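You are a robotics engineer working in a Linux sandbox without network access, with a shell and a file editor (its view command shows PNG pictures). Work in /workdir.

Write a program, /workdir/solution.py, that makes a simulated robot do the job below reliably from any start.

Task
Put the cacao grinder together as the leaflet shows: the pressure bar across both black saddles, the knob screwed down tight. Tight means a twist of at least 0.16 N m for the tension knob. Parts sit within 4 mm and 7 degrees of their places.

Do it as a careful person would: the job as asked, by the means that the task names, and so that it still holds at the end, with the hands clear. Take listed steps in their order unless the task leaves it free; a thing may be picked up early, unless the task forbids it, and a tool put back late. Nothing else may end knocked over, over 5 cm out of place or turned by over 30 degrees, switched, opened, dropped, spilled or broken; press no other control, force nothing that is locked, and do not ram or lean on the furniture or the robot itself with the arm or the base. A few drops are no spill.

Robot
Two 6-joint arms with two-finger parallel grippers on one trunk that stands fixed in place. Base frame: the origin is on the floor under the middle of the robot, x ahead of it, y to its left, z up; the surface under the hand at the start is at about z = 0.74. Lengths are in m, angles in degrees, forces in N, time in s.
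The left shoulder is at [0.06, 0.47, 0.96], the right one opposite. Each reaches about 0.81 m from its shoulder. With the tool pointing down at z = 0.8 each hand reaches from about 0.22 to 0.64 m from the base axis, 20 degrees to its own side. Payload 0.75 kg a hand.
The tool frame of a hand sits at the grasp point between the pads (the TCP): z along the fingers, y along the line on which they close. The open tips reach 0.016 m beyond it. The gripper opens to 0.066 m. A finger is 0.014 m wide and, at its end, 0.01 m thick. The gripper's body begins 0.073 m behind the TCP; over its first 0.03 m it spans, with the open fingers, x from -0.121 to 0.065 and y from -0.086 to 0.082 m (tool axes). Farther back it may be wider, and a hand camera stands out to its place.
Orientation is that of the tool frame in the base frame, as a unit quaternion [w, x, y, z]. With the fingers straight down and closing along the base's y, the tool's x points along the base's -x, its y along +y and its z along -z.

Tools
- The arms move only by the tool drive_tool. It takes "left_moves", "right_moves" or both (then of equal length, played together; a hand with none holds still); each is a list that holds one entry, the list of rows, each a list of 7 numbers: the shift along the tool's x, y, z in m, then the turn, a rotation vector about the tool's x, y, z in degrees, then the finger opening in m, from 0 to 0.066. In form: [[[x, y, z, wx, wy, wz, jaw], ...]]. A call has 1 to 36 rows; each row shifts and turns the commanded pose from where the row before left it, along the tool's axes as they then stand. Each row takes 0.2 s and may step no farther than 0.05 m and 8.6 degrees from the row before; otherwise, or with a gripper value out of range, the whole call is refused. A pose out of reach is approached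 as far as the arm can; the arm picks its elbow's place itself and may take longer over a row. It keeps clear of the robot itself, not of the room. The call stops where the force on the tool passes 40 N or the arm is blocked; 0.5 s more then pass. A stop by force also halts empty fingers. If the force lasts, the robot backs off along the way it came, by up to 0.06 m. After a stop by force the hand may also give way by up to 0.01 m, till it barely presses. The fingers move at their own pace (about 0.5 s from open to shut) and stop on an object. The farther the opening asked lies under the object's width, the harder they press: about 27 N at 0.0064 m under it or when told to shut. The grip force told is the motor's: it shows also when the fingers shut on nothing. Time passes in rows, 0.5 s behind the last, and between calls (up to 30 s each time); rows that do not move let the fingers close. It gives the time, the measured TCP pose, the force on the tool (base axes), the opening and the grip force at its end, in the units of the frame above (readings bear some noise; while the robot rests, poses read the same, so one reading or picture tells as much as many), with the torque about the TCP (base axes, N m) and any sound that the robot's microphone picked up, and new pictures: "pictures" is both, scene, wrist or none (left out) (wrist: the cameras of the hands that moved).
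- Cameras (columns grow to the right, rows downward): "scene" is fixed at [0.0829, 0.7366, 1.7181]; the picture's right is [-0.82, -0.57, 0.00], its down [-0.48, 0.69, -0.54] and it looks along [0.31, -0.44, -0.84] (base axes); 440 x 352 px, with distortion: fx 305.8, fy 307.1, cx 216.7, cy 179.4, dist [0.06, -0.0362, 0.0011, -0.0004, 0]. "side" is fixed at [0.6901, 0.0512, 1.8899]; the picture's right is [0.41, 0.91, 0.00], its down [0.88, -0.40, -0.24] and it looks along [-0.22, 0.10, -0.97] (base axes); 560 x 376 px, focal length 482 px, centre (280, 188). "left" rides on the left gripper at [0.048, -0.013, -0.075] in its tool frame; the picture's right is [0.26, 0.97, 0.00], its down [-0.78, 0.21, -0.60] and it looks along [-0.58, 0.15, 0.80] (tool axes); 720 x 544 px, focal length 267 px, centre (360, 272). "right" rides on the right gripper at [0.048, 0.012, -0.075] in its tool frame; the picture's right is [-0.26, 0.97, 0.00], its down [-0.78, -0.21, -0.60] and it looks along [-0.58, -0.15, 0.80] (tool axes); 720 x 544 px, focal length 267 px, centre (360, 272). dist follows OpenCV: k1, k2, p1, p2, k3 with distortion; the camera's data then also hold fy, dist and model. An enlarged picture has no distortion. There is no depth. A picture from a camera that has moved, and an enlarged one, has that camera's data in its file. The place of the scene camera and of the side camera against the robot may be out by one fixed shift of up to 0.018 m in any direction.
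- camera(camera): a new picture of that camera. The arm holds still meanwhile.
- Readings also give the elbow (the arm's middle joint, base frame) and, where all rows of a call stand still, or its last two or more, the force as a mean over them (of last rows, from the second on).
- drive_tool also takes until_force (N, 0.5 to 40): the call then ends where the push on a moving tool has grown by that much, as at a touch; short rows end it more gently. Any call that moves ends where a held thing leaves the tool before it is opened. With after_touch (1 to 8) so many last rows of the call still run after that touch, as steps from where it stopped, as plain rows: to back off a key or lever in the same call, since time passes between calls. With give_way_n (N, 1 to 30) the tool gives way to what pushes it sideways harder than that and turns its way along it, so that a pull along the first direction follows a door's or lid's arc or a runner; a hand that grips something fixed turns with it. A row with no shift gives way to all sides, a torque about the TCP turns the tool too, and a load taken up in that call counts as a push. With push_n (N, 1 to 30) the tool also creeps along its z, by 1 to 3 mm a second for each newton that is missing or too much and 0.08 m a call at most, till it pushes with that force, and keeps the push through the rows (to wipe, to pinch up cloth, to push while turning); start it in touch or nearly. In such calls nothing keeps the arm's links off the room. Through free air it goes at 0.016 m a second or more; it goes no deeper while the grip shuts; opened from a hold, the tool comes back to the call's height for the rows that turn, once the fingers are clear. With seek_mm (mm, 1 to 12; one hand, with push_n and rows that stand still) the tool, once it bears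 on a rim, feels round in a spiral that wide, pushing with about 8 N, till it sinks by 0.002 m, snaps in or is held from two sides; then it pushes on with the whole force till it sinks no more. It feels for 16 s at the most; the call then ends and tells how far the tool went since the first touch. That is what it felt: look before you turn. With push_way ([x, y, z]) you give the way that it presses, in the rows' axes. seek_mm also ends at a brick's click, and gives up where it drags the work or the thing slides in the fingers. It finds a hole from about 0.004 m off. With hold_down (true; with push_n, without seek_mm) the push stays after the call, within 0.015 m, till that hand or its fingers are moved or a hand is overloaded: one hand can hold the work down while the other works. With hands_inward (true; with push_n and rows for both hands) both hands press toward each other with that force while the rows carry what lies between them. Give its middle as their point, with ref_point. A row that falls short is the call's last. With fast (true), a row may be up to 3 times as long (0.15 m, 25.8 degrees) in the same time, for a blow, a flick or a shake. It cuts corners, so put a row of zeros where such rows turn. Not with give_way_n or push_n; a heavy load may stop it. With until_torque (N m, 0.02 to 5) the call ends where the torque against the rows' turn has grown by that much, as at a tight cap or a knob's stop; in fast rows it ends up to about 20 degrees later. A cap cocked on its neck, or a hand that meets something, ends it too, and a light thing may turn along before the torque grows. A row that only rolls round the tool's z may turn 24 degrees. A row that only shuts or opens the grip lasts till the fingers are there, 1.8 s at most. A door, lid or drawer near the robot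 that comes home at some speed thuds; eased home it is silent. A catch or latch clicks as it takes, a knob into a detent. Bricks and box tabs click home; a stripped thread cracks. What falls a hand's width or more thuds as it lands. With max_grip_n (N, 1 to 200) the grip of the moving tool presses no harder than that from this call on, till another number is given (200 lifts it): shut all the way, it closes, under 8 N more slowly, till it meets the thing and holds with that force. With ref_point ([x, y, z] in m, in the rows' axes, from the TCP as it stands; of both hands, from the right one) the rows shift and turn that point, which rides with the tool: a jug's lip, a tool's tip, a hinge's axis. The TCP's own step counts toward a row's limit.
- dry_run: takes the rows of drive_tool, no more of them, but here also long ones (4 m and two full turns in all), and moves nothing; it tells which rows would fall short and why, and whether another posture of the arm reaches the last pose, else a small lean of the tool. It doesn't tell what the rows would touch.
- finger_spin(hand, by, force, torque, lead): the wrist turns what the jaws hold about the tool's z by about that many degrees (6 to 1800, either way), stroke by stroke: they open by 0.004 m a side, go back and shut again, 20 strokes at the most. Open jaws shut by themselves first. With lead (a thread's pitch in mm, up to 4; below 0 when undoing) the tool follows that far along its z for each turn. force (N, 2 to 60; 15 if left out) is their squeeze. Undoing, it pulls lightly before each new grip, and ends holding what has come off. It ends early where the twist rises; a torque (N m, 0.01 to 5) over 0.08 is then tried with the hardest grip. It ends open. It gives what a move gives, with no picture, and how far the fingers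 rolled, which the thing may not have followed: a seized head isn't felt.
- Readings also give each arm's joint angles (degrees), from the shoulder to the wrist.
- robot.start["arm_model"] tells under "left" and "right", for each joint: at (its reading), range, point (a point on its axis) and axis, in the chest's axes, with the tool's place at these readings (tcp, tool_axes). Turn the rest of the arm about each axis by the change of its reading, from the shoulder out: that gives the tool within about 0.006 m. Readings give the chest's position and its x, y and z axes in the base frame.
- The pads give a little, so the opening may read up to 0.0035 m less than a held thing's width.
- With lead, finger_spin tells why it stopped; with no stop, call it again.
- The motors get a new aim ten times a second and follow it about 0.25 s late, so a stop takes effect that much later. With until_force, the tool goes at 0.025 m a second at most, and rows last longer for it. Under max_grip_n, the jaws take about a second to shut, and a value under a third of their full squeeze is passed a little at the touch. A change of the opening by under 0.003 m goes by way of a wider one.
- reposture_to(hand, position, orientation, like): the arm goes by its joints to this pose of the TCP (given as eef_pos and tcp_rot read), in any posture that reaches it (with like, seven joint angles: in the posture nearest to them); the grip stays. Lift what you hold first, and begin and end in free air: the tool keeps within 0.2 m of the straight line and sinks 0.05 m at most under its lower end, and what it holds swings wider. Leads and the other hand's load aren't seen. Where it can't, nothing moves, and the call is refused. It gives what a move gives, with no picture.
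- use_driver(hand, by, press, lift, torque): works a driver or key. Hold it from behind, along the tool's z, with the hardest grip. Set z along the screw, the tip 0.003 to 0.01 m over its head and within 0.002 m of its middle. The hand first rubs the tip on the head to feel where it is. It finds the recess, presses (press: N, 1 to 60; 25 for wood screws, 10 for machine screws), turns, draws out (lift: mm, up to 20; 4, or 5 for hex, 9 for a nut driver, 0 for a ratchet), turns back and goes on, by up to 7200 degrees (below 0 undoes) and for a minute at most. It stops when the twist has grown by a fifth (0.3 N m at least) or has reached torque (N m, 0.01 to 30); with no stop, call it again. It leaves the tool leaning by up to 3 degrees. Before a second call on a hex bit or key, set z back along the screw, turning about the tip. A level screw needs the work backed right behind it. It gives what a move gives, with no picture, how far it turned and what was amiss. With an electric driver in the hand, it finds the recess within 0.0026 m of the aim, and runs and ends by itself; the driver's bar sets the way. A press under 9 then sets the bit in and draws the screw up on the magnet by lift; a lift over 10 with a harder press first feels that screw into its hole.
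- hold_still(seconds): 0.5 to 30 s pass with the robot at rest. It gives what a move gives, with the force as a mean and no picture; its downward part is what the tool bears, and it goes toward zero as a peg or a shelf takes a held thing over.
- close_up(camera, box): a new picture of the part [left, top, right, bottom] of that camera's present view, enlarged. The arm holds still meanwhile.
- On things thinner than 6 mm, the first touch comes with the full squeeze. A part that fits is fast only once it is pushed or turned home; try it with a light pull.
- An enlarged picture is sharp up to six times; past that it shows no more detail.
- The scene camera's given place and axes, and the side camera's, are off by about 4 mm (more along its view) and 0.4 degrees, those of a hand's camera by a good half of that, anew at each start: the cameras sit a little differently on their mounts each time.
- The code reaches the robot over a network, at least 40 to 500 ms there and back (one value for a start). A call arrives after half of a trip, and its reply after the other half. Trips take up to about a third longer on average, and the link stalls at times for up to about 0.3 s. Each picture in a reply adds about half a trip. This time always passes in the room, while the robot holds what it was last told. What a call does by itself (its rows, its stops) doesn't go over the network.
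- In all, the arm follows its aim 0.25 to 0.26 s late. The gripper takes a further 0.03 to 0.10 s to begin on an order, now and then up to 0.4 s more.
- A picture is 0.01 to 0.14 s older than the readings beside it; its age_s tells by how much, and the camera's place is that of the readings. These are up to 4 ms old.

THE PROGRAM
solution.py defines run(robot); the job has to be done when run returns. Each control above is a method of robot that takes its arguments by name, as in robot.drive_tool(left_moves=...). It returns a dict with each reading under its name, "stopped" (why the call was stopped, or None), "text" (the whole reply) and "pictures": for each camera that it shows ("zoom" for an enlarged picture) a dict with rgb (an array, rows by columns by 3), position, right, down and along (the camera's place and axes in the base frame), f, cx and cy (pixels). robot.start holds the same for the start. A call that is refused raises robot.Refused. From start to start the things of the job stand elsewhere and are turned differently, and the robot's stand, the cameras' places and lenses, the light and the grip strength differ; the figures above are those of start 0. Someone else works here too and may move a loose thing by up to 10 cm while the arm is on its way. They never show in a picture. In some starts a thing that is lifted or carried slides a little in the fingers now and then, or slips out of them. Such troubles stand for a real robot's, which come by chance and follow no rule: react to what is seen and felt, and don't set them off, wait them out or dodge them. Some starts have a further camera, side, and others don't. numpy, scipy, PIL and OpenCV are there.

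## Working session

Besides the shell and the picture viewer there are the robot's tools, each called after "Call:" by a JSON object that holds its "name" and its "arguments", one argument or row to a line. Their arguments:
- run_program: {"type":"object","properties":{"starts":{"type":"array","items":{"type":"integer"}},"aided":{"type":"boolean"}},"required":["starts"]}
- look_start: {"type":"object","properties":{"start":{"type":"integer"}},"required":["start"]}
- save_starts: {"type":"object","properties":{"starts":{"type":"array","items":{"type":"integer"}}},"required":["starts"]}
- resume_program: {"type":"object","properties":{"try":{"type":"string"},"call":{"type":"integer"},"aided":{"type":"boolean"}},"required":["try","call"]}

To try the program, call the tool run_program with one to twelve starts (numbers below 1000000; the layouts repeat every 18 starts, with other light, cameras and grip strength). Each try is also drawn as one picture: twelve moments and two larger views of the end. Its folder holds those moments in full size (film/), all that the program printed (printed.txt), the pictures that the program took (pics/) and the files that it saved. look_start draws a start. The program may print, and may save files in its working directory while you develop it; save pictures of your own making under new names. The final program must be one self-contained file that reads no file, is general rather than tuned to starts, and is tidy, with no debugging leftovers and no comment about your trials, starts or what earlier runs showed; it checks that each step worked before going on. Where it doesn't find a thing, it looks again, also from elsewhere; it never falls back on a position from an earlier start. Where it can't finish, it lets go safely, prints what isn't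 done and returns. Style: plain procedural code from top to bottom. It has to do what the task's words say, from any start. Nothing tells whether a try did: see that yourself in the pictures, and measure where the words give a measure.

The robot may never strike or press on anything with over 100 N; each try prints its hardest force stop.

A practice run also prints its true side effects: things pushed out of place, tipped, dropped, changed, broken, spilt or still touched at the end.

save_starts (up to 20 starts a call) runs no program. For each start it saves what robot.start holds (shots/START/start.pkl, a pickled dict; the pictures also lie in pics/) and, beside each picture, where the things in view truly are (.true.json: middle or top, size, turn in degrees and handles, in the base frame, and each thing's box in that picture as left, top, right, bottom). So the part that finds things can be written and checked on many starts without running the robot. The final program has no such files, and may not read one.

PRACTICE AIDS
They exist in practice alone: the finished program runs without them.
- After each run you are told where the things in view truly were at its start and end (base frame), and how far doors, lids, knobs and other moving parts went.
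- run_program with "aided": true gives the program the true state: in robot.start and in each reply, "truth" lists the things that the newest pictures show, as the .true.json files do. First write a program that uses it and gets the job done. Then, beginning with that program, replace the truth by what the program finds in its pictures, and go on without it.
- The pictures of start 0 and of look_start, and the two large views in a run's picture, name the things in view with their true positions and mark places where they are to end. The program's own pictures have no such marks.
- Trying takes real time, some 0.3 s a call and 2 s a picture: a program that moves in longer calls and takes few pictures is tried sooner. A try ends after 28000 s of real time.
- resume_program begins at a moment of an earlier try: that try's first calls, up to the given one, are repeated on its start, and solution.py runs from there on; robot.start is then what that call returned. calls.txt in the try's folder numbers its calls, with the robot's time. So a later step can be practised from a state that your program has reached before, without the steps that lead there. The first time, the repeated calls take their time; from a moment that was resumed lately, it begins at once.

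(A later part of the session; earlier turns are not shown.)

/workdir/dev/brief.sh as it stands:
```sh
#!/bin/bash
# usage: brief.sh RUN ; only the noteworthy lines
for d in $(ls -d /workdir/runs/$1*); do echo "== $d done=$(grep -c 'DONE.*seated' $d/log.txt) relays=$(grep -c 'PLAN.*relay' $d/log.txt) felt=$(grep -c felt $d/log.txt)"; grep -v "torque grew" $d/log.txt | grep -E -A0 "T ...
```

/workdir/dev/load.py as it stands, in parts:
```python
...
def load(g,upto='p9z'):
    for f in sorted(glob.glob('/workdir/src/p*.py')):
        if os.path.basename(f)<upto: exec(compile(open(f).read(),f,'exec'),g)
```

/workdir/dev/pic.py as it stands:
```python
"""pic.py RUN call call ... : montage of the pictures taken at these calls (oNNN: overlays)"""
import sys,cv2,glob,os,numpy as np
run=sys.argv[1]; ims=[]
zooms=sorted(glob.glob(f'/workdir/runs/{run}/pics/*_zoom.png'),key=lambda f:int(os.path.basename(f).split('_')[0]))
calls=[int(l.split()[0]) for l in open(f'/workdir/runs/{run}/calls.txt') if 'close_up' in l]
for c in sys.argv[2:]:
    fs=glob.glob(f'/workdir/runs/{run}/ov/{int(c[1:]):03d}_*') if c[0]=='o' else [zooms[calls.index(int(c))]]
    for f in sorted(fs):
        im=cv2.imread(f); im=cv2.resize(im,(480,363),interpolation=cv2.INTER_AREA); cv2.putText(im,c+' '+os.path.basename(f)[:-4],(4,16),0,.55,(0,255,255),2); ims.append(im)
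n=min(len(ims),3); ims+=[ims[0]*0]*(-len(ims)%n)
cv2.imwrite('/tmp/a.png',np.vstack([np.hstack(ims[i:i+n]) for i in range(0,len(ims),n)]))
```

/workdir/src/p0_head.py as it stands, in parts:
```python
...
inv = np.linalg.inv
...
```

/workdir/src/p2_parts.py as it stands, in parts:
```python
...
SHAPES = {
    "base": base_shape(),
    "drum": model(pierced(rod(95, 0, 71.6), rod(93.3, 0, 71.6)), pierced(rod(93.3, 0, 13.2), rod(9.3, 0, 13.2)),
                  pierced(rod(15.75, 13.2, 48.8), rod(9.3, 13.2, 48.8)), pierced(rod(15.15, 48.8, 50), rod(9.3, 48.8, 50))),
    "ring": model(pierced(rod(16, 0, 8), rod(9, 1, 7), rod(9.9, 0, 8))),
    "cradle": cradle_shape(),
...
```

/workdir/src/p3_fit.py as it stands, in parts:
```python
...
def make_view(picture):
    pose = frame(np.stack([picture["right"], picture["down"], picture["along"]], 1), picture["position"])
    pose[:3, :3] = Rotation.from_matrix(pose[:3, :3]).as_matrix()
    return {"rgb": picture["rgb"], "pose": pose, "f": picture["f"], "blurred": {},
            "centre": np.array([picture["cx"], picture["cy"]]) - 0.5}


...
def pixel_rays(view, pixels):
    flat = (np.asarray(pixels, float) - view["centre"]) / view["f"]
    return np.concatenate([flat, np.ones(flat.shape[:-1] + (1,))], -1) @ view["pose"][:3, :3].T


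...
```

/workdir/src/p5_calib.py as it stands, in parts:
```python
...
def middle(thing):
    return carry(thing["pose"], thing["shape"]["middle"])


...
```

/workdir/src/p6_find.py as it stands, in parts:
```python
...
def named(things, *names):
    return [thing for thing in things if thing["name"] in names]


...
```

```bash
cd /workdir; for s in 90 91 92 93; do echo "== $s"; grep -E "FORCE|PLAN|DONE|TROUBLE|RECOVER|axis|FOUND|INSPECT|lying|hold change|STOPPED|SOUND|EXCEP|over|pick" runs/050_start$s/log.txt | sed -n '/FORCE/,$p' | cut -c1-170; done; bash dev/brief.sh 050_start104 130 | grep -v -E "DONE [a-z]+   \[|sank and bears"
```

```text
== 90
[145 163] FORCE (0, -90, 0)
[145 163] PLAN knob left 2.7 relay tilt -45 48 w 37 from [302. 346. 766.] to [420.  93. 771.] cpu 68
[149 200]   lying knob [-1.  -1.5  0. ] [-0.  -0.   0.2] vs flat [-0.3 -1.3  0. ] [0. 0. 0.] 0.79
[158 213]  pick None
[162 222]   hold change (tool axes) [-1.7  0.2  0.3] [-0.3  0.6  0.1] True
[162 222]  over None
[172 233]   lying knob [ 0.4 -0.1 -0.9] [-0.1 -0.   1.2] vs flat [ 0.   0.  -0.9] [-0.  0. -0.] 0.6
[172 233] DONE knob   [414, 97, 772, 90, 91.0]
[172 233] NOW RECOVER
[184 247] FOUND ['knob [420  92] 0.68'] missing []
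[184 247] axis [-1. -0.  0.] 7.747771372812945 False
[184 247] PLAN knob left 7.7 relay tilt 48 -45 w 37 from [420.  92. 772.] to [374.  63. 766.] cpu 75
[190 258]   lying knob [-0.2  0.1 -0.5] [-0.   0.   1.2] vs flat [ 0.   0.  -0.5] [0. 0. 0.] 0.59
[206 280]  pick None
[210 289]   hold change (tool axes) [0.  0.1 0.8] [ 0.2  0.8 -0.5] True
[210 289]  over None
[218 298]   lying knob [0.3 0.9 0. ] [-0.   0.  -0.2] vs flat [ 1.1 -0.2  0. ] [0. 0. 0.] 0.66
[218 298] DONE knob   [368, 68, 766, 0, -54.0]
[218 298] axis [0. 0. 1.] 0.05 True
[222 304]   lying knob [0.4 0.7 0. ] [ 0.  -0.  -0.2] vs flat [0.4 0.  0. ] [-0. -0.  0.] 0.88
[229 316]  pick None
[233 325]   hold change (tool axes) [ 1.3 -0.   0.1] [ 0.2  0.7 -0.3] True
[235 326]  over None
[240 341]   hold change (tool axes) [-0.  0. -0.] [-0.1 -0.1  0. ] True
[240 341]  over None
== 91
[169 240] FORCE (0, -60, 0)
[169 240] PLAN knob left 1.2 relay tilt 30 -32 w 37 from [320. 224. 766.] to [384. 191. 769.] cpu 70
[175 255]   lying knob [ 1.4 -0.2  0. ] [-0.  -0.  -0.1] vs flat [ 0.1 -0.   0. ] [0. 0. 0.] 0.97
[182 267]  pick None
[186 275]   hold change (tool axes) [ 0.7 -0.  -0.6] [ 0.1 -0.1 -0.1] True
[186 275]  over None
[198 290]   lying knob [ 3.1 -0.7 -0. ] [ 0.3 -0.  -0.2] vs flat [ 0.8  0.6 -0. ] [ 0.  0. -0.] 0.91
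[198 290] DONE knob   [378, 195, 769, 53, -178.0]
[198 290] NOW RECOVER
[210 306] FOUND ['knob [385 192] 0.78'] missing []
[210 306] axis [-0.75 -0.43  0.5 ] 4.62842879709587 True
[216 320]   lying knob [1.4 0.1 0. ] [-0.  -0.   0.4] vs flat [ 0.5 -0.1 -0. ] [-0.  0. -0.] 0.77
[223 331]  pick None
[231 346]   hold change (tool axes) [ 0.7 -0.1 -2.3] [ 0.3 -2.6 -0.4] True
[233 347]  over None
[238 361]   hold change (tool axes) [-0.2 -0.1  0.2] [ 0.6 -1.5  0.1] True
[238 361]  over None
== 92
[153 214] FORCE (0, -90, 0)
[153 214] PLAN knob left 3.2 relay tilt 45 -48 w 37 from [402.  32. 766.] to [621. 598. 771.] cpu 69
[162 234]   lying knob [0.9 1.5 0. ] [ 0.   0.  -0.5] vs flat [ 0. -0.  0.] [-0. -0.  0.] 0.86
[170 246]  pick None
[175 262]   hold change (tool axes) [-0.3 -0.4 -1.9] [ 0.1 -0.2  0.3] True
[175 262]  over None
[183 272]   lying knob [ 1.1 -1.2 -0. ] [ 0.1 -0.  -0.1] vs flat [ 0.8 -0.4  0. ] [ 0.  0. -0.] 0.67
[183 272] DONE knob   [616, 599, 772, 90, 60.0]
[183 272] FORCE (180, 0, 0)
[183 272] PLAN knob left inf relay tilt -90 0 w 37 from [622. 598. 771.] to [337. 105. 767.] cpu 76
[183 272]  pick no way
[187 279]   lying knob [ 0.8 -0.2  0. ] [-0.   0.  -0.1] vs flat [ 0.7 -0.4 -0. ] [ 0. -0. -0.] 0.66
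[187 279] TROUBLE knob no way  [616, 599, 772, 90, 60.0]
[187 279] NOW RECOVER
[201 296] FOUND ['knob [623 600] 0.56'] missing []
[215 315] INSPECT [623. 600. 754.] ['knob'] -> [('knob', array([623., 600., 772.]), np.float64(0.53))]
[215 315] axis [-0.88  0.48 -0.  ] 8.496411065644322 False
[215 315] PLAN knob left 8.5 relay tilt 48 -45 w 37 from [623. 600. 772.] to [487. 600. 766.] cpu 83
[221 329]  pick not there
[233 343] FOUND ['knob [569 595] 0.69'] missing []
[233 343] TROUBLE knob not there  [562, 595, 772, 90, 54.0]
[233 343] axis [-0.8  0.6  0. ] 8.496411065644324 False
[233 343] PLAN knob left 8.5 relay tilt 48 -45 w 37 from [569. 595. 772.] to [487. 600. 766.] cpu 88
[237 351]   lying knob [-0.3 -0.1 -1.5] [-0.   0.   0.8] vs flat [-0.   0.  -1.5] [ 0. -0.  0.] 0.59
[245 364]  pick None
[250 378]   hold change (tool axes) [ 1.7  0.2 -0.6] [-0.5  0.8 -0.3] True
[250 378]  over None
[258 388]   lying knob [-0.3  0.3  0. ] [-0.   0.   1.2] vs flat [ 0.1 -0.4  0. ] [-0.  0.  0.] 0.72
[258 388] DONE knob   [480, 600, 766, 0, 163.0]
[258 388] axis [ 0. -0.  1.] 0.8486396928313735 True
[262 394]   lying knob [0.3 0.1 0. ] [-0.   0.  -0.2] vs flat [ 0.1 -0.3  0. ] [-0.  0. -0.] 0.9
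[270 407]  pick None
[274 417]   hold change (tool axes) [ 0.4 -0.4 -2.4] [-0.1  0.5  0. ] True
[276 419]  over None
[281 434]   hold change (tool axes) [-0.  -0.  -0.1] [ 0.1 -0.1  0. ] True
[281 434]  over None
== 93
[177 219] FORCE (90, 0, 0)
[177 219] PLAN seat right 3.7 relay tilt -45 45 w 26 from [ 373. -155.  758.] to [ 399. -137.  767.] cpu 102
[183 242]   lying seat [ 0.7  0.6 -0.4] [ 0.   0.  -0.3] vs flat [ 0.   0.  -0.4] [-0. -0.  0.] 0.9
[188 251] STOPPED drive_tool stopped in row 8 (right hand): the held thing left the tool; the commanded pose is now the measured one
[189 252]  pick slipped
[204 269] FOUND ['seat [ 374 -155] 0.87'] missing []
[204 269] TROUBLE seat slipped  [373, -148, 758, 0, -55.0]
[204 269] NOW RECOVER
[218 288] FOUND ['seat [616 173] 0.77'] missing []
[218 288] axis [ 0.77 -0.    0.64] 12.307360162333158 True
[223 304]   lying seat [ 0.7  0.4 -0.3] [-0.3 -0.6 -1. ] vs flat [0. 0. 0.] [-0.  0. -0.] 0.85
[234 318]  pick None
[238 325]   hold change (tool axes) [1.3 0.  1.1] [-0.2  7.2 -0.2] True
[240 326]  over None
[245 342]   hold change (tool axes) [-0.2  0.   0.2] [-0.  -0.3 -0. ] True
[245 342]  over None
== /workdir/runs/050_start104 done=14 relays=5 felt=1
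[167 213] INSPECT [377. 462. 754.] ['runner'] -> [('runner', array([378., 462., 780.]), np.float64(0.41))]
[167 213] PULL [-65.   0.   0.] -52
[191 279] BIG AGAIN base True [ 2.2  0.6 -0.6] [-0.1  0.1  8.3]
[551 867] DRAG PLAN scraper [ 647. -153.  759.] ('right', -25, array([16.,  9., 69.]), [[-28.0, -28.0], [-63.0, -8.0]])
[568 914] DRAGGED False [ 579. -164.  759.] [645, -161, 760, 85, -100.0]
[580 929] FOUND [] missing ['scraper']
[592 952] INSPECT [ 617. -173.  740.] ['scraper'] -> []
[604 968] INSPECT [ 653. -170.  740.] ['scraper'] -> []
[604 968] DRAG PLAN scraper [655. -66. 759.] ('right', -40, array([-4.,  5.,  7.]), [[-28.0, 28.0], [-63.0, 48.0]])
[617 1000] DRAGGED True [640. -51. 759.] [641, -44, 759, 85, 53.0]
[617 1000] DRAG PLAN scraper [640. -51. 759.] ('right', -50, array([5., 5., 8.]), [[-28.0, 28.0], [-63.0, 48.0]])
[631 1031] DRAGGED False [584. -13. 759.] [633, -30, 759, 85, 53.0]
[645 1054] FOUND ['scra [634 -37] 0.75'] missing ['scraper']
[659 1083] INSPECT [ 629. -197.  740.] ['scraper'] -> []
[671 1097] INSPECT [ 674. -191.  740.] ['scraper'] -> []
[683 1112] INSPECT [ 671. -155.  754.] ['scraper'] -> []
[683 1112] DRAG PLAN scraper [634. -37. 759.] ('right', -50, array([-6.,  6.,  9.]), [[-35.0, 20.0], [-69.0, 40.0]])
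[695 1145] DRAGGED True [574.  -6. 759.] [573, 1, 759, 85, 52.0]
[783 1285] SQUARE 1.6 -> 0.8 6
[924 1449] FOUND [] missing ['scraper']
[936 1484] INSPECT [ 620. -173.  740.] ['scraper'] -> [('scraper', array([ 643., -169.,  760.]), np.float64(0.73))]
[990 1560] TROUBLE scraper missed  [652, -165, 760, 87, 179.0]
[1075 1690] SQUARE 0.9 -> 0.5 8
[1369 2223] SCREW None [  0.2  -0.1 201.1] [ -0.3   0.2 158.4]
[1371 2229] END cpu 363 rss 557
```

```bash
cd /workdir; L=runs/050_start104/log.txt; grep -n -E "FOUND|PLAN" $L | cut -c1-330 | head -8; awk '/PLAN ring/{c++} c==2' $L | head -24 | cut -c1-170; awk '/DRAG PLAN/{c++} c==1' $L | head -40 | cut -c1-190
```

```text
23:[155 170] FOUND ['leaf [848 186] 0.00', 'scra [654 -66] 0.76', 'scra [ 647 -153] 0.75', 'seat [444 409] 0.81', 'seat [377 198] 0.81', 'knob [408 128] 0.86', 'bar [395 -41] 0.64', 'sadd [523 -77] 0.71', 'ring [726 294] 0.74', 'sadd [ 570 -188] 0.72', 'runn [419 604] 0.47', 'runn [377 462] 0.34', 'spri [573 391] 0.66'] missing 
48:[191 279] PLAN ring left 10.1 relay tilt -38 -38 w 32 from [726. 294. 744.] to [376.  63. 758.] cpu 128
74:[221 333] PLAN drum left 6.7 final tilt 45 45 w 32 from [610. 575. 790.] to [499. 272. 868.] cpu 139
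113:[259 408] PLAN ring left 0.7 final tilt 0 0 w 32 from [375.  64. 758.] to [499. 272. 888.] cpu 142
152:[303 469] PLAN cradle left 3.0 final tilt 45 45 w 46 from [596.  42. 784.] to [498. 271. 875.] cpu 146
193:[345 530] PLAN runner left 0.5 final tilt -10 -8 w 52 from [378. 462. 780.] to [504. 222. 866.] cpu 153
236:[381 590] PLAN runner left 1.1 final tilt -10 -8 w 52 from [419. 604. 780.] to [493. 323. 866.] cpu 159
273:[421 653] PLAN saddle left 5.6 final tilt 45 45 w 16 from [523. -77. 773.] to [492. 322. 890.] cpu 168
[259 408] PLAN ring left 0.7 final tilt 0 0 w 32 from [375.  64. 758.] to [499. 272. 888.] cpu 142
[261 413]   order moved [-0.5  0.8 -3.5]
[261 413]   travel left True [-1.3  3.4 -3.7] [ 0.4  0.1 -0.2] q [ 51.  41.  73.   1.  68. -56.]
[263 415]   lying ring [-0.2  0.1  0. ] [0.  0.  0.5] vs flat [ 0.  -0.5  0. ] [-0. -0. -0.] 0.84
[264 416]    vert z 787.5 [-1.3  1.  -2.5] F [-0.7, 0.2, 3.6] w 40.9 lag [-0.1 -0.4  0.  -0.  -0.2 -0. ]
[265 418]   settle [-1.3  1.  -2.5] -> [-0.   0.  -0.1] [0.  0.2 0.1] 1
[266 420]    vert z 773.0 [ 0.1 -0.1  0.1] F [2.8, -2.8, 3.9] w 40.9 lag [-0.  -0.2 -0.2  0.1  0.1 -0. ]
[272 426]   settle [ 0.1 -0.1  1.6] -> [-0.2  1.3  1.3] [-0.2  0.1 -0.1] 6
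[274 429]   jaw 0  [(31.5, 4.6), (31.0, 24.7)]
[275 432]    vert z 831.9 [0.8 1.6 0.6] F [-1.2, 1.3, -5.9] w 31.0 lag [ 0.1 -2.7 -0.9  0.2  0.4  0.2]
[275 432]  pick None
[277 439]   order moved [-0.5  0.1 -1.2]
[277 439]   travel left True [ 0.3 -0.1 -2.6] [-0.1  0.2 -0.1] q [23. 26. 67.  2. 90. 28.]
[279 441]   refit ring [-0.2 -0.4  1.5] [ 0.2 -0.3 -0. ] 0.75
[279 441]   hold change (tool axes) [ 0.2 -0.4 -1.5] [-0.1 -0.3  0. ] True
[281 442]   carrier base [-0.5 -0.4 -0.5] [-0.  -0.   0.1] True
[281 442]  over None
[282 444]    vert z 989.3 [-0.2 -0.2  1.4] F [10.0, -5.3, 6.2] w 31.0 lag [ 0.  -1.3  0.2 -0.2 -0.4  0. ]
[283 445]    vert z 984.3 [-0.3  1.3 -1.5] F [5.4, -1.4, 5.5] w 31.0 lag [ 0.  -0.  -0.3  0.1  0.1  0.1]
[285 447]   settle [-0.3  1.3 -1.6] -> [-0.4  0.4 -1.4] [ 0.  -0.1 -0. ] 2
[286 449]    vert z 973.8 [ 0.4 -1.2 -0. ] F [3.2, -0.7, 4.7] w 31.0 lag [-0.1 -0.3  0.2 -0.1 -0.2 -0. ]
[287 451]    vert z 964.8 [-0.1  0.4 -0.2] F [1.0, -0.3, 4.0] w 31.0 lag [-0.  -0.2 -0.1  0.1 -0.1 -0. ]
[288 452]    vert z 955.6 [ 1.1 -0.4 -0.1] F [3.3, -1.7, 4.2] w 31.0 lag [-0.1 -0.4  0.3  0.1 -0.1  0. ]
[289 454]    vert z 946.5 [-0.6 -0.1  0.3] F [3.0, -0.8, 4.8] w 31.0 lag [-0.  -0.2  0.  -0.1 -0.1  0.1]
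[551 867] DRAG PLAN scraper [ 647. -153.  759.] ('right', -25, array([16.,  9., 69.]), [[-28.0, -28.0], [-63.0, -8.0]])
[553 892]   travel right True [-0.6 -2.6 -5.7] [-0.6  0.6  0. ] q [29. 48. 60. -2. 47. 11.]
[555 893]   lying scraper [-0.8 -0.7 -1.1] [ 0.   0.  -0.2] vs flat [-0.   0.  -1.1] [ 0. -0.  0.] 0.79
[556 895]    vert z 801.6 [-2.4 -2.6 -0.9] F [2.2, 1.9, 3.9] w 0.0 lag [ 0.  -0.3 -0.1 -0.2 -0.5  0. ]
[557 896]   settle [-2.4 -2.6 -0.9] -> [-1.4 -0.3 -1.3] [ 0.3 -0.   0.2] 1
[558 899]    vert z 773.6 [ 3.1  0.9 11.4] F [-15.1, -8.9, 11.3] w 0.0 lag [ 0.   0.6 -0.2 -0.3 -0.7  0.3]
[559 905]   dragged True [-1.5 -1.5 -3.9] [-0.2  0.5  0.1] [13.1, 8.4, -6.2]
[561 908]    vert z 829.8 [-2.  -2.2 -3.8] F [-1.6, -1.3, -7.3] w 0.0 lag [-0.1 -2.5 -1.2  0.8  0.3 -0.9]
[562 910]   jaw 66.0 65.8 0.0
[568 914]   crept [1.1 0.2 2.5]
[568 914] DRAGGED False [ 579. -164.  759.] [645, -161, 760, 85, -100.0]
[570 919]   travel right True [-0.6 -0.8 -0.2] [ 0.  -0.   0.1] q [21. 38. 50. 18. 85. 50.]
[574 922]   look_at [ 579. -164.  754.] 120 2
[576 926]   order moved [0.2 0.5 3.7]
[576 926]   travel right True [ 0.1 -1.1  5.5] [ 0.4 -0.3  0.3] q [ 42.  46.  35. -10.  92. 130.]
[580 929]   look_at [ 579. -164.  754.] 120 2
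[580 929] FOUND [] missing ['scraper']
[582 942]   travel right True [ 0.7  0.1 -3. ] [-0.   0.3  0.3] q [ 23.  44.  53.  13.  70. 141.]
[586 945]   look_at [ 617. -173.  750.] 57 2
[588 949]   travel right True [ 0.4 -1.  -5.9] [-0.1  0.4 -0.1] q [ 38.  30.  87. -24.  41. 115.]
[592 952]   look_at [ 617. -173.  750.] 57 2
[592 952]   refit scraper [-0.   0.2 -0.9] [ 0.8 -0.1 -0.4] 0.65
[592 952]   refit scraper [-0.4  1.1  0.5] [ 3.  -0.8 -0. ] 0.24
[592 952] INSPECT [ 617. -173.  740.] ['scraper'] -> []
[594 958]   travel right True [1.2 0.1 8.3] [ 0.1 -0.7  0.1] q [ 23.  58.  39.  13.  70. 140.]
[598 961]   look_at [ 653. -170.  750.] 57 2
[600 966]   travel right True [-0.1 -1.6 -7.2] [-0.4  0.4  0. ] q [ 32.  46.  70. -21.  40. 107.]
[604 968]   look_at [ 653. -170.  750.] 57 2
[604 968]   refit scraper [ 0.1  0.2 -2.3] [0.  1.1 0.1] 0.49
[604 968]   refit scraper [-0.1  0.8  0.5] [ 2.4 -1.1  0.4] 0.24
[604 968] INSPECT [ 653. -170.  740.] ['scraper'] -> []
[604 968] CHECKPOINT 604 {'step': 7}
```

```bash
cd /workdir; grep close_up runs/050_start104/calls.txt | awk '$1>550 && $1<606{printf "%s ",$1}'; sed -n 400,500p src/p7_plan.py
```

```text
554 563 565 567 571 573 577 579 583 585 589 591 595 597 601 603 def plan_fetch(arms, things):
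    """The move for a part that is much easier to get at now than when it is due, or None."""
    for thing in loose(things, "ring", *STEPS[3:]):
        later = foreseen(things, thing["name"])
        then = pick_costs(arms, later, thing)[0].min()
        if then > RELAY_COST + 3 and pick_costs(arms, things, thing)[0].min() < min(then - 3, 30):
            plan = plan_move(arms, things, thing, later)
            if np.isfinite(plan["cost"]):
                return plan
    return None


def hardship(arms, things, parts):
    """How hard it is to get at these parts, to reach the runners' seats and to work over the shaft."""
    later, runner = foreseen(things, "runner"), make_thing("runner", np.eye(4))
    costs = [seat_costs(arms, later, runner, [goal])[2].min() for goal in seats("runner", later)[0]]
    costs += [min(pick_costs(arms, each, part)[0].min() for each in (things, foreseen(things, part["name"]))) for part in parts]
    stretch = norm((named(things, "base")[0]["pose"][:3, 3] - SHOULDER)[:2])
    return np.minimum(costs, 100).sum() + 200 * max(stretch - 0.51, 0)


def plan_pull(arms, things):
    """Where to pull the base, if it bars the way to parts behind it or stands too far out.

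    Gives the things as they will then stand, those that are in the way, and the tool's pose on the shaft or None."""
    base, arm = named(things, "base")[0], arms[0]
    near = [part for part in loose(things, "ring", *STEPS[3:]) if norm(middle(part) - middle(base)) < 0.27]
    parts = [part for part in near if pick_costs(arms, things, part)[0].min() > 9]
    best, room = (hardship(arms, things, parts), (things, [], None)), make_room(things, [base])
    tools = (base["pose"] @ symmetries("base")[:, None] @ grips_of("base")["pose"]).reshape(-1, 4, 4)
    tools = tools[(np.abs(tools[:, 2, 2] + 0.58) < 0.14) & np.isfinite(strain(rough_joints(arm, tools)))]
    for distance, heading in itertools.product((0.045, 0.065, 0.085, 0.105), range(120, 211, 15)):
        if best[0] < 10 + 100 * distance:
            break
        way = rot(z=heading) @ X * distance
        steps = np.array([frame(p=share * way) for share in (0.25, 0.5, 0.75, 1)])
        hit = [thing for thing in all_but(things, base) if any(depth_inside(base["shape"]["solids"][0], carry(
            inv(step @ base["pose"]) @ thing["pose"], thing["shape"]["edges"][::5, :3])).max() > -5 * MM for step in steps)]
        if len(loose(hit, "ring", *STEPS[3:])) == len(hit):
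            pulls = np.array([strain(rough_joints(arm, step @ tools)) + [CRAMP[free] for free in clearance_at(
                room, step @ tools, hand_points(36))] for step in (np.eye(4), shift(z=0.04), steps[-1])]).max(0)
            pulls += 4 * (tools[:, :3, 1] @ unit(way)) ** 2 + 4 * np.maximum(tools[:, 2, 2] + 0.6, 0)
            later = [{**base, "pose": steps[-1] @ base["pose"]} if thing is base else thing for thing in things]
            cost = 10 + 100 * distance + 6 * len(hit) + pulls.min()
            if cost < best[0]:
                cost += hardship(arms, later, parts)
                if cost < best[0]:
                    best = cost, (later, hit, tools[pulls.argmin()])
    return best[1]


def pressing_poses(thing):
    """Poses of the shut hand in which its fingertips touch a level spot on top of the thing."""
    area, heights = top_view(thing)
    level = (heights > 0) & (heights - cv2.erode(heights, np.ones((7, 7)), borderValue=0) < 20)
    spots = np.argwhere(level[::6, ::6]) * 6
    points = np.column_stack([(spots + [area[0].start, area[1].start]) * MM + MAP_CORNER, heights[tuple(spots.T)] / 1e4])
    turns = np.array([frame(rot(z=heading) @ rot(y=-tilt) @ DOWN @ rot(z=spin)) for heading in range(-90, 91, 10)
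                      for tilt in (15, 25, 35, 40, 45, 50) for spin in (-30, 0, 30, 150, 180, 210)])
    tips = PAD - np.outer(np.sign(turns[:, 2, 0]), 5 * MM * X)
    places = np.array([frame(p=point) for point in points]).reshape(-1, 1, 4, 4)
    return (places @ turns @ [frame(p=-tip) for tip in tips]).reshape(-1, 4, 4)


def pressing_costs(arm, room, tools):
    q = rough_joints(arm, tools)
    costs = strain(q) + np.interp(np.nan_to_num(q)[:, 2], *STRETCH) + 2 * tools[:, 2, 1] ** 2 + 2 * (1 + tools[:, 2, 2])
    own = np.flatnonzero(np.isfinite(costs))
    costs[own] += [CRAMP[free] for free in clearance_at(room, tools[own], hand_points(0))]
    return costs


def plan_drag(arms, things, thing):
    """How to draw a part that can't be gripped where it lies to a better place, with the fingertips pressed on it.

    Gives the arm, the tool's pose at the touch and the shifts along the way; or None."""
    name, room, board = thing["name"], make_room(things, [thing]), named(things, "board")[0]
    legs = [np.outer(np.arange(1, 5) / 100, rot(z=heading) @ X) for heading in range(0, 360, 15)]
    ways = np.array([[frame(p=step) for step in (0 * X, *first, *first[-1] + second)] for first in legs
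                     for second in legs[::2] + [0 * first] if first[0] @ second[0] > -1e-6])
    free = np.array([clearance_at(room, way @ shift(z=2 * MM) @ thing["pose"], part_points(name)) for way in ways])
    good = (free >= min(free[0, 0], 1)).all(1)
    ways, ends, best = ways[good], middle(thing) + ways[good, -1, :3, 3], (np.inf, None)
    grip_costs = hold_costs(arms, room, name, grips_of(name), ways[:, -1] @ thing["pose"], 0.03)[0] + grips_of(name)["cost"]
    way_costs = grip_costs.min((1, 2), initial=40) + 4 / (2 + free[good, 2:].min(1)) + 40 * norm(ends - middle(thing), axis=1)
    way_costs += 2 * (surface_at(board, ends) != surface_at(board, middle(thing)))
    tools = pressing_poses(thing)
    for arm in arms:
        touching = pressing_costs(arm, room, tools) + strain(rough_joints(arm, shift(z=0.03) @ tools))
        chosen = np.argsort(touching)[:np.isfinite(touching).sum()][:300]
        for way, cost in zip(ways, way_costs + 30 * norm((ends - SHOULDER * [1, arm["side"], 1])[:, :2], axis=1)):
            if len(chosen) and cost < best[0]:
                along = [pressing_costs(arm, room, step @ tools[chosen]) for step in way[2::2]]
                costs = cost + np.mean([touching[chosen], *along], axis=0)
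                best = min(best, (costs.min(), (arm, tools[chosen[costs.argmin()]], way)), key=lambda pair: pair[0])
    return best[1]
```

```bash
cd /workdir; python dev/pic.py 050_start104 554 567 573 579 585 591 597 603 571
```

```text
(no output)
```

View /tmp/a.png

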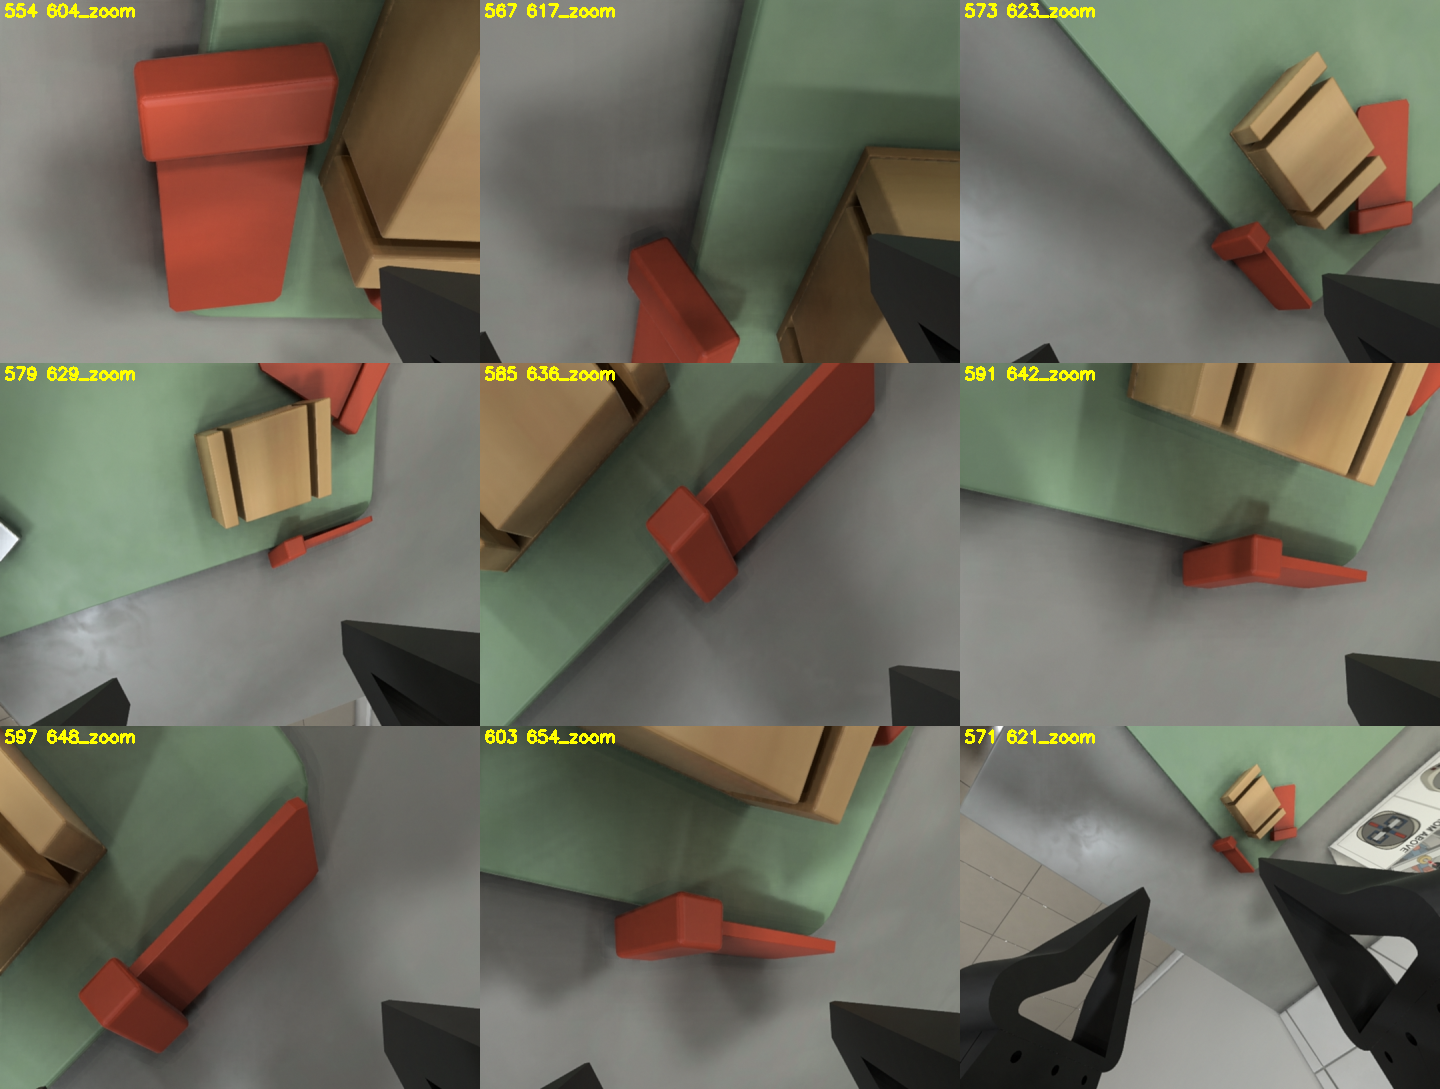

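```bash
cd /workdir; python dev/pic.py 049_start104 492 502 512 531 550 556 562 566 572 580 582 584
```

```text
(no output)
```

View /tmp/a.png

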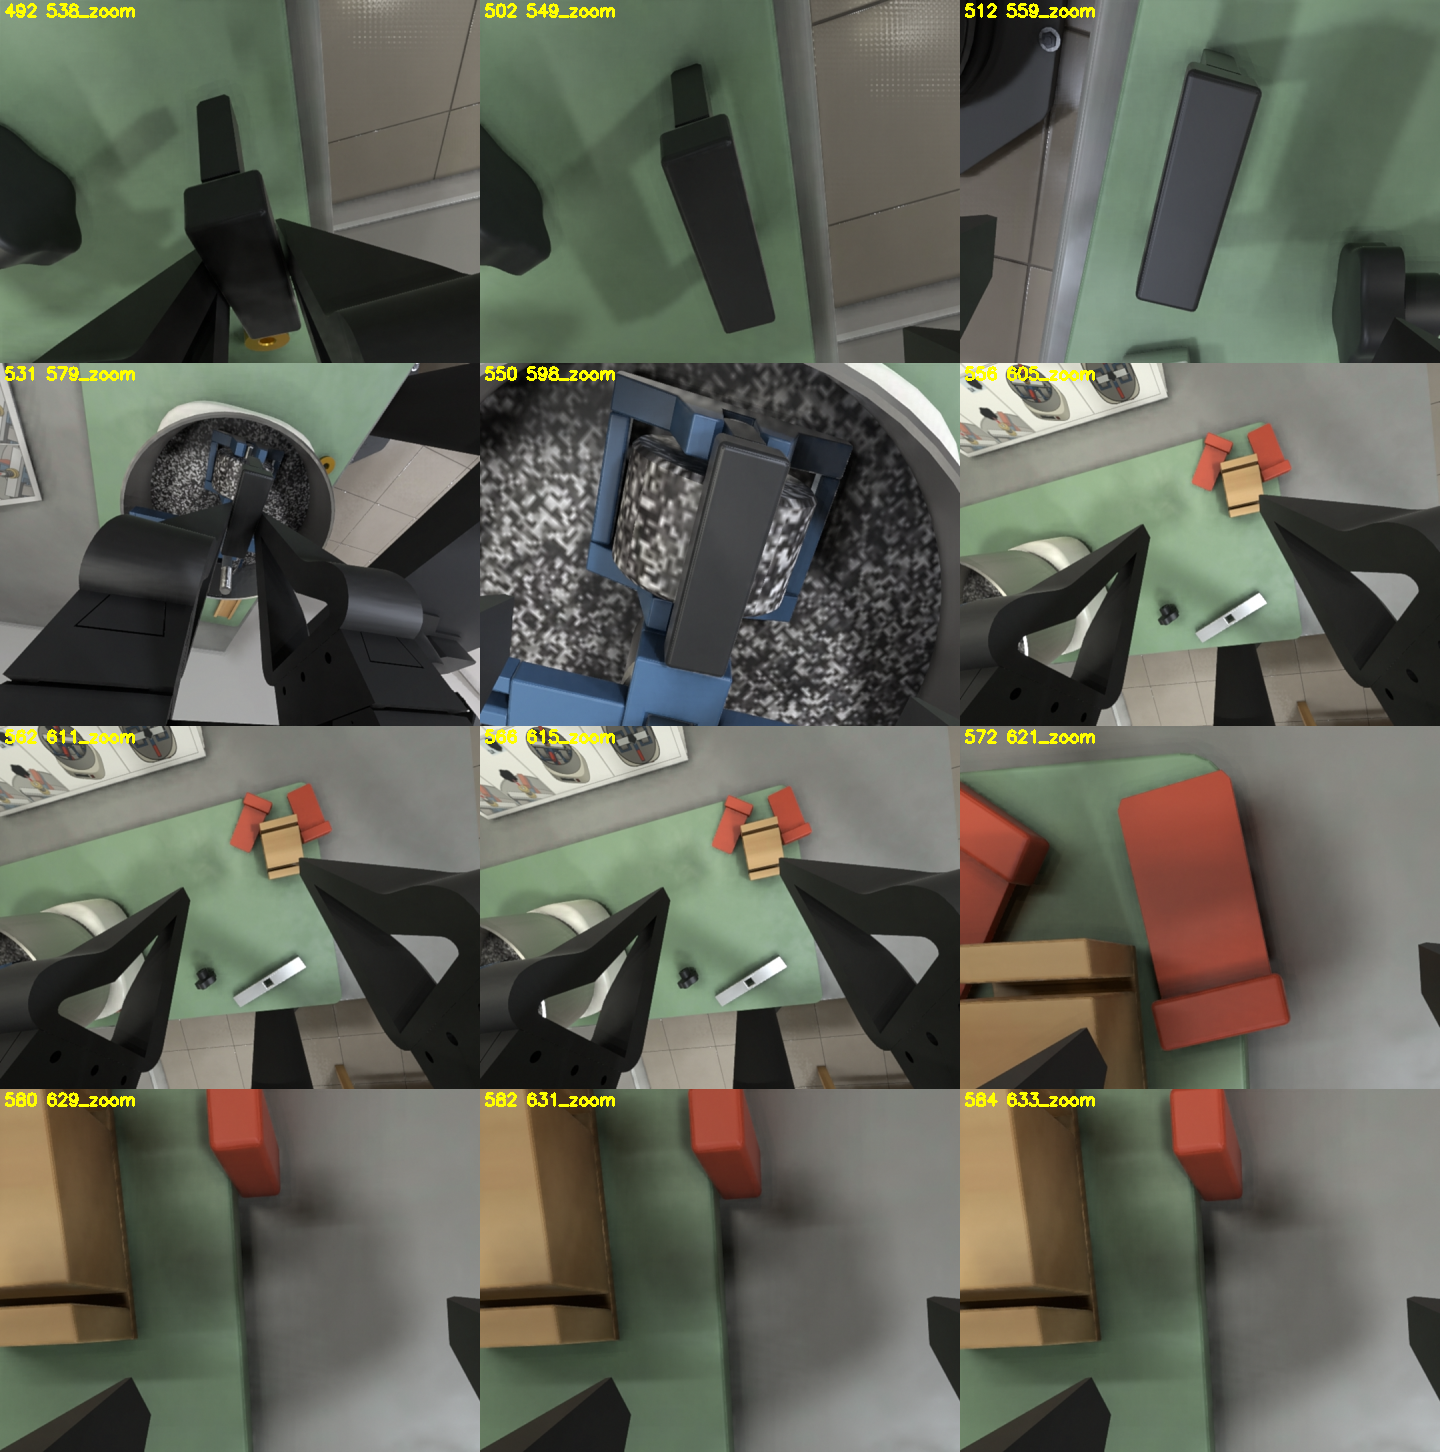

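```bash
cd /workdir/dev; cat > r4.py <<'EOF'
from common import *
import pickle
A,T,more,_=pickle.load(open('/workdir/runs/050_start104/cp/259.pkl','rb'))
for t in T: t.setdefault('shape',SHAPES.get(t['name']))
j=json.load(open('/workdir/runs/049_start104/pics/283_zoom.json')); j['rgb']=cv2.imread('/workdir/runs/049_start104/pics/283_zoom.png')[...,::-1].copy()
v=make_view(j); h,w=v['rgb'].shape[:2]
for a in A:
    tool=v['pose']@inv(a['eye']); print(a['hand'],tool[:3,3],'z',tool[:3,2],'y',tool[:3,1],'x',tool[:3,0])
r=pixel_rays(v,np.array([240/480*w,190/363*h])); e=v['pose'][:3,3]; print('ring',e+r*(0.762-e[2])/r[2], 'knob',middle(named(T,'knob')[0]),'base',middle(named(T,'base')[0]))
EOF
python r4.py; grep -n "^2[4-7][0-9] " ../runs/049_start104/calls.txt | tr '\n' ' '; sed -n 60,239p ../src/p4_arm.py
```

```text
left [0.379 0.084 0.826] z [-0.04   0.017 -0.999] y [ 0.962 -0.27  -0.043] x [0.27  0.963 0.005]
right [0.379 0.084 0.831] z [-0.04   0.015 -0.999] y [ 0.969  0.243 -0.035] x [-0.242  0.97   0.025]
ring [0.377 0.089 0.762] knob [0.408 0.128 0.766] base [0.499 0.272 0.861]
240:240 393.4 s reposture_to 241:241 395.1 s drive_tool 242:242 395.2 s close_up 243:243 396.5 s hold_still 244:244 403.1 s drive_tool 245:245 404.0 s reposture_to 246:246 404.1 s close_up 247:247 405.4 s hold_still 248:248 405.5 s close_up 249:249 406.9 s hold_still 250:250 408.6 s drive_tool 251:251 409.9 s drive_tool 252:252 411.0 s drive_tool 253:253 412.1 s drive_tool 254:254 412.9 s reposture_to 255:255 414.1 s drive_tool 256:256 416.1 s drive_tool 257:257 417.2 s drive_tool 258:258 418.3 s drive_tool 259:259 419.2 s reposture_to 260:260 420.2 s drive_tool 261:261 421.4 s drive_tool 262:262 423.5 s drive_tool 263:263 424.5 s drive_tool 264:264 425.6 s drive_tool 265:265 426.8 s drive_tool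 266:266 427.7 s reposture_to 267:267 429.8 s drive_tool 268:268 431.4 s drive_tool 269:269 433.4 s drive_tool 270:270 441.4 s drive_tool 271:271 442.2 s reposture_to 272:272 442.4 s close_up 273:273 443.6 s hold_still 274:274 443.9 s close_up 275:275 445.1 s hold_still 276:276 446.9 s drive_tool 277:277 448.2 s drive_tool 278:278 449.4 s drive_tool 279:279 450.5 s drive_tool 

def camera_mount(arm):
    return arm["eye"] @ nudge(arm["errors"][18:], np.zeros(3))


def solve(side, poses):
    """The true joint angles, elbow up, for each tool pose; not a number where it is out of reach."""
    R = poses[..., :3, :3]
    x, y, z = np.moveaxis(poses[..., :3, 3] - HAND * R[..., 2] - SHOULDER * [1, side, 1], -1, 0)
    heading, out, upper = np.arctan2(y, x), np.hypot(x, y), norm(UPPER_ARM)
    cosine = (upper ** 2 + out ** 2 + z ** 2 - FOREARM ** 2) / (2 * upper * np.hypot(out, z))
    rise = np.arctan2(z, out) + np.arccos(np.where(np.abs(cosine) < 1, cosine, np.nan))
    dip = -np.arctan2(z - upper * np.sin(rise), out - upper * np.cos(rise))
    along = np.stack([np.cos(heading) * np.cos(dip), np.sin(heading) * np.cos(dip), -np.sin(dip)], -1)
    across = np.stack([-np.sin(heading), np.cos(heading), 0 * heading], -1)
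    M = np.stack([along, across, np.cross(along, across)], -2) @ R
    shoulder = np.arctan2(UPPER_ARM[2], UPPER_ARM[0]) - rise
    return np.degrees(np.stack([-side * heading, shoulder, dip + np.pi / 2 - shoulder,
                                -side * np.arctan2(M[..., 1, 2], -M[..., 2, 2]), np.arccos(M[..., 0, 2].clip(-1, 1)),
                                -side * np.arctan2(M[..., 0, 1], -M[..., 0, 0])], -1))


def within_limits(q):
    bracket_at_forearm = (np.abs(q[..., 5]) > 120) & (q[..., 4] > 104)
    return ((q > LOWEST) & (q < HIGHEST)).all(-1) & ~bracket_at_forearm


def rough_joints(arm, poses):
    """The readings for each tool pose, leaving out the give."""
    return solve(arm["side"], inv(foot(arm)) @ poses) - arm["errors"][:6]


def joints_for(arm, T):
    """The readings at which the tool truly is at T, or None."""
    q = rough_joints(arm, T)
    return None if np.isnan(q).any() else q - arm["errors"][6:12] * gravity_torque(arm, q)


def read_pose(arm, reply):
    w, x, y, z = reply[arm["hand"] + "_tcp_rot"]
    return frame(Rotation.from_quat([x, y, z, w]).as_matrix(), reply[arm["hand"] + "_eef_pos"])


def take_readings(arm, reply):
    """Keeps the reply, and its joint angles made finer by its reading of the tool's pose."""
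    q, read = np.delete(np.array(reply[arm["hand"] + "_joint angles"], float), 2), read_pose(arm, reply)
    reckoned = chain(arm["side"], q)[-1]
    miss = np.r_[read[:3, 3] - reckoned[:3, 3], rotvec(read @ inv(reckoned))]
    weight = np.repeat([1 / (0.1 * MM), 1 / 0.04], 3)
    slopes = np.vstack([jacobian(arm["side"], q, read[:3, 3]) * weight[:, None], np.eye(6) / 0.035])
    arm["reply"], arm["opening"] = reply, reply[arm["hand"] + "_gripper_width"]
    arm["q"] = q + np.linalg.lstsq(slopes, np.r_[miss * weight, np.zeros(6)], rcond=None)[0]


def make_arm(robot, hand):
    arm = {"robot": robot, "hand": hand, "side": 1 if hand == "left" else -1, "errors": USUAL_ERRORS, "load": 0.0,
           "jaw": OPEN, "held": None, "way": np.zeros(6), "habit": np.zeros((3, 6)),
           "lens": make_view(robot.start["pictures"][hand])}
    take_readings(arm, robot.start)
    arm["aim"], arm["command"] = arm["q"], chain(arm["side"], arm["q"])[-1]
    arm["eye"] = inv(arm["command"]) @ arm["lens"]["pose"]
    return arm


def send(arm, aims, pace=1.0, rest=0, **options):
    """Runs the motors' aim through these joint angles. Tells whether it got through without a stop."""
    poses, last = [], arm["aim"]
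    for aim in aims:
        count = 1
        while True:
            steps = [chain(arm["side"], q)[-1] for q in np.linspace(last, aim, count + 1)]
            longest = max(max(np.array(gap(a, b)) / [0.045, 8.0]) for a, b in zip(steps, steps[1:])) / pace
            if longest <= 1:
                break
            count = max(count + 1, int(count * longest))
        poses, last = poses + steps[1:], aim
    poses += [poses[-1] if poses else arm["command"]] * max(rest, not poses)
    moves = [inv(a) @ b for a, b in zip([arm["command"]] + poses, poses)]
    rows = [[float(x) for x in (*move[:3, 3], *rotvec(move), arm["jaw"])] for move in moves]
    arm["aim"], arm["command"] = last, poses[-1]
    for first in range(0, len(rows), 36):
        take_readings(arm, arm["robot"].drive_tool(**{arm["hand"] + "_moves": [rows[first:first + 36]]}, **options))
        if arm["reply"]["stopped"]:
            sync(arm, arm["q"])
            return False
    return True


def order(arm, aim):
    """Gives the motors their aim by an absolute order, after which the robot's commanded pose is known exactly."""
    T = chain(arm["side"], aim)[-1]
    x, y, z, w = Rotation.from_matrix(T[:3, :3]).as_quat().tolist()
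    try:
        take_readings(arm, arm["robot"].reposture_to(hand=arm["hand"], position=T[:3, 3].tolist(), orientation=[w, x, y, z],
                                                     like=np.insert(aim, 2, 0).tolist()))
        arm["aim"], arm["command"] = aim, T
    except arm["robot"].Refused:
        pass


def sync(arm, q):
    """Goes to these joint angles from a commanded pose that isn't known, as after a stop."""
    arm["aim"], arm["command"], arm["way"] = arm["q"], chain(arm["side"], arm["q"])[-1], np.zeros(6)
    order(arm, q + lead(arm, q, 0))


def lead(arm, q, way):
    """How far the motors' aim must lie from q for each joint to get there, moving this way (0: at rest)."""
    torque = gravity_torque(arm, q)
    sag = SAG * torque + (LOAD_SAG * (torque - gravity_torque({**arm, "load": 0.0}, q)) if arm["load"] > 0.05 else 0)
    habit = arm["habit"][1] + np.where(way > 0, way * arm["habit"][2], -way * arm["habit"][0])
    return way * (FRICTION + FRICTION_GROWTH * np.abs(torque)) - sag + habit


def overloaded(arm, q):
    """Whether the shoulder can only hold or lower the arm here, but not raise it."""
    return gravity_torque(arm, q)[1] > SHOULDER_LIFT


def learn(arm, before):
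    """Improves the lead by how far from their aim the joints have come to rest, or have stayed stuck."""
    surprise = np.clip(arm["aim"] - arm["q"] - lead(arm, arm["q"], arm["way"]), -0.6, 0.6)
    surprise *= ((arm["q"] - before) * arm["way"] > 0.2) | (surprise * arm["way"] > 0)
    arm["habit"] = arm["habit"] + surprise * np.array([0.45 * (arm["way"] < 0), [0.15] * 6, 0.45 * (arm["way"] > 0)])


def follow(arm, path, pace=1.0, rest=0, free=True, **options):
    """Moves the joints through these readings, leading each by its friction."""
    aims, before, last = [], arm["q"], arm["q"]
    for q in path:
        arm["way"] = np.where(np.abs(q - last) > 0.05, np.sign(q - last), 0)
        aims.append(q + lead(arm, q, arm["way"]))
        before, last = last, q
    through = send(arm, aims, pace, rest, **options)
    if through and free:
        learn(arm, before)
    return through


def offset(arm, T, point):
    """The shift of this point of the tool, and the turn, that would take the tool to T."""
    now = tool_pose(arm)
    return np.r_[carry(T, point) - carry(now, point), rotvec(T @ inv(now))]


def correct(arm, miss, point, tolerance):
    """Makes up for the miss in one go, with the joints that do it most surely; the others stay stuck in their friction."""
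    slopes = jacobian(arm["side"], arm["q"], carry(tool_pose(arm), point)) / tolerance[:, None]
    best, heavy = (np.inf, np.zeros(6)), overloaded(arm, arm["q"])
    for used in itertools.product((0, 1), repeat=6):
        step = np.linalg.solve((slopes * used).T @ (slopes * used) + np.eye(6), (slopes * used).T @ (miss / tolerance))
        turning_back = np.sign(step) != arm["way"]
        scatter = used * SCATTER * (1 + 0.7 * turning_back)
        cost = norm(miss / tolerance - slopes @ step) ** 2 + norm(slopes * scatter) ** 2
        if any(used) and not (heavy and step[1] < 0) and cost < best[0]:
            best = cost, step
    step = best[1]
    way = np.sign(step.round(6))
    fresh = arm["q"] + step + lead(arm, arm["q"], way * 0.9)
    aim = np.where((way == arm["way"]) & (way != 0), arm["aim"] + step, fresh)
    arm["way"] = way
    return send(arm, np.linspace(arm["aim"], aim, 3)[1:])


def push(arm):
    """How hard the hand pushes down; the joints' friction alone accounts for up to about 8 N."""
    return arm["reply"][arm["hand"] + "_wrist_force"][2] + 9.81 * arm["load"]


def settle(arm, T, point, within, height, tries=6, yaw=0.7):
    """Corrects by the readings until this point of the tool is where T puts it, or bears on something.

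    Gives the distance left."""
    tolerance = np.array([within, within, height, 1.0, 1.0, yaw]) * 0.5
    for _ in range(tries):
        miss = offset(arm, T, point)
        if norm(miss / tolerance) < 2.2 or miss[2] < 0 and push(arm) > 16 or not correct(arm, miss, point, tolerance):
            break
    return norm(offset(arm, T, point)[:2])
```

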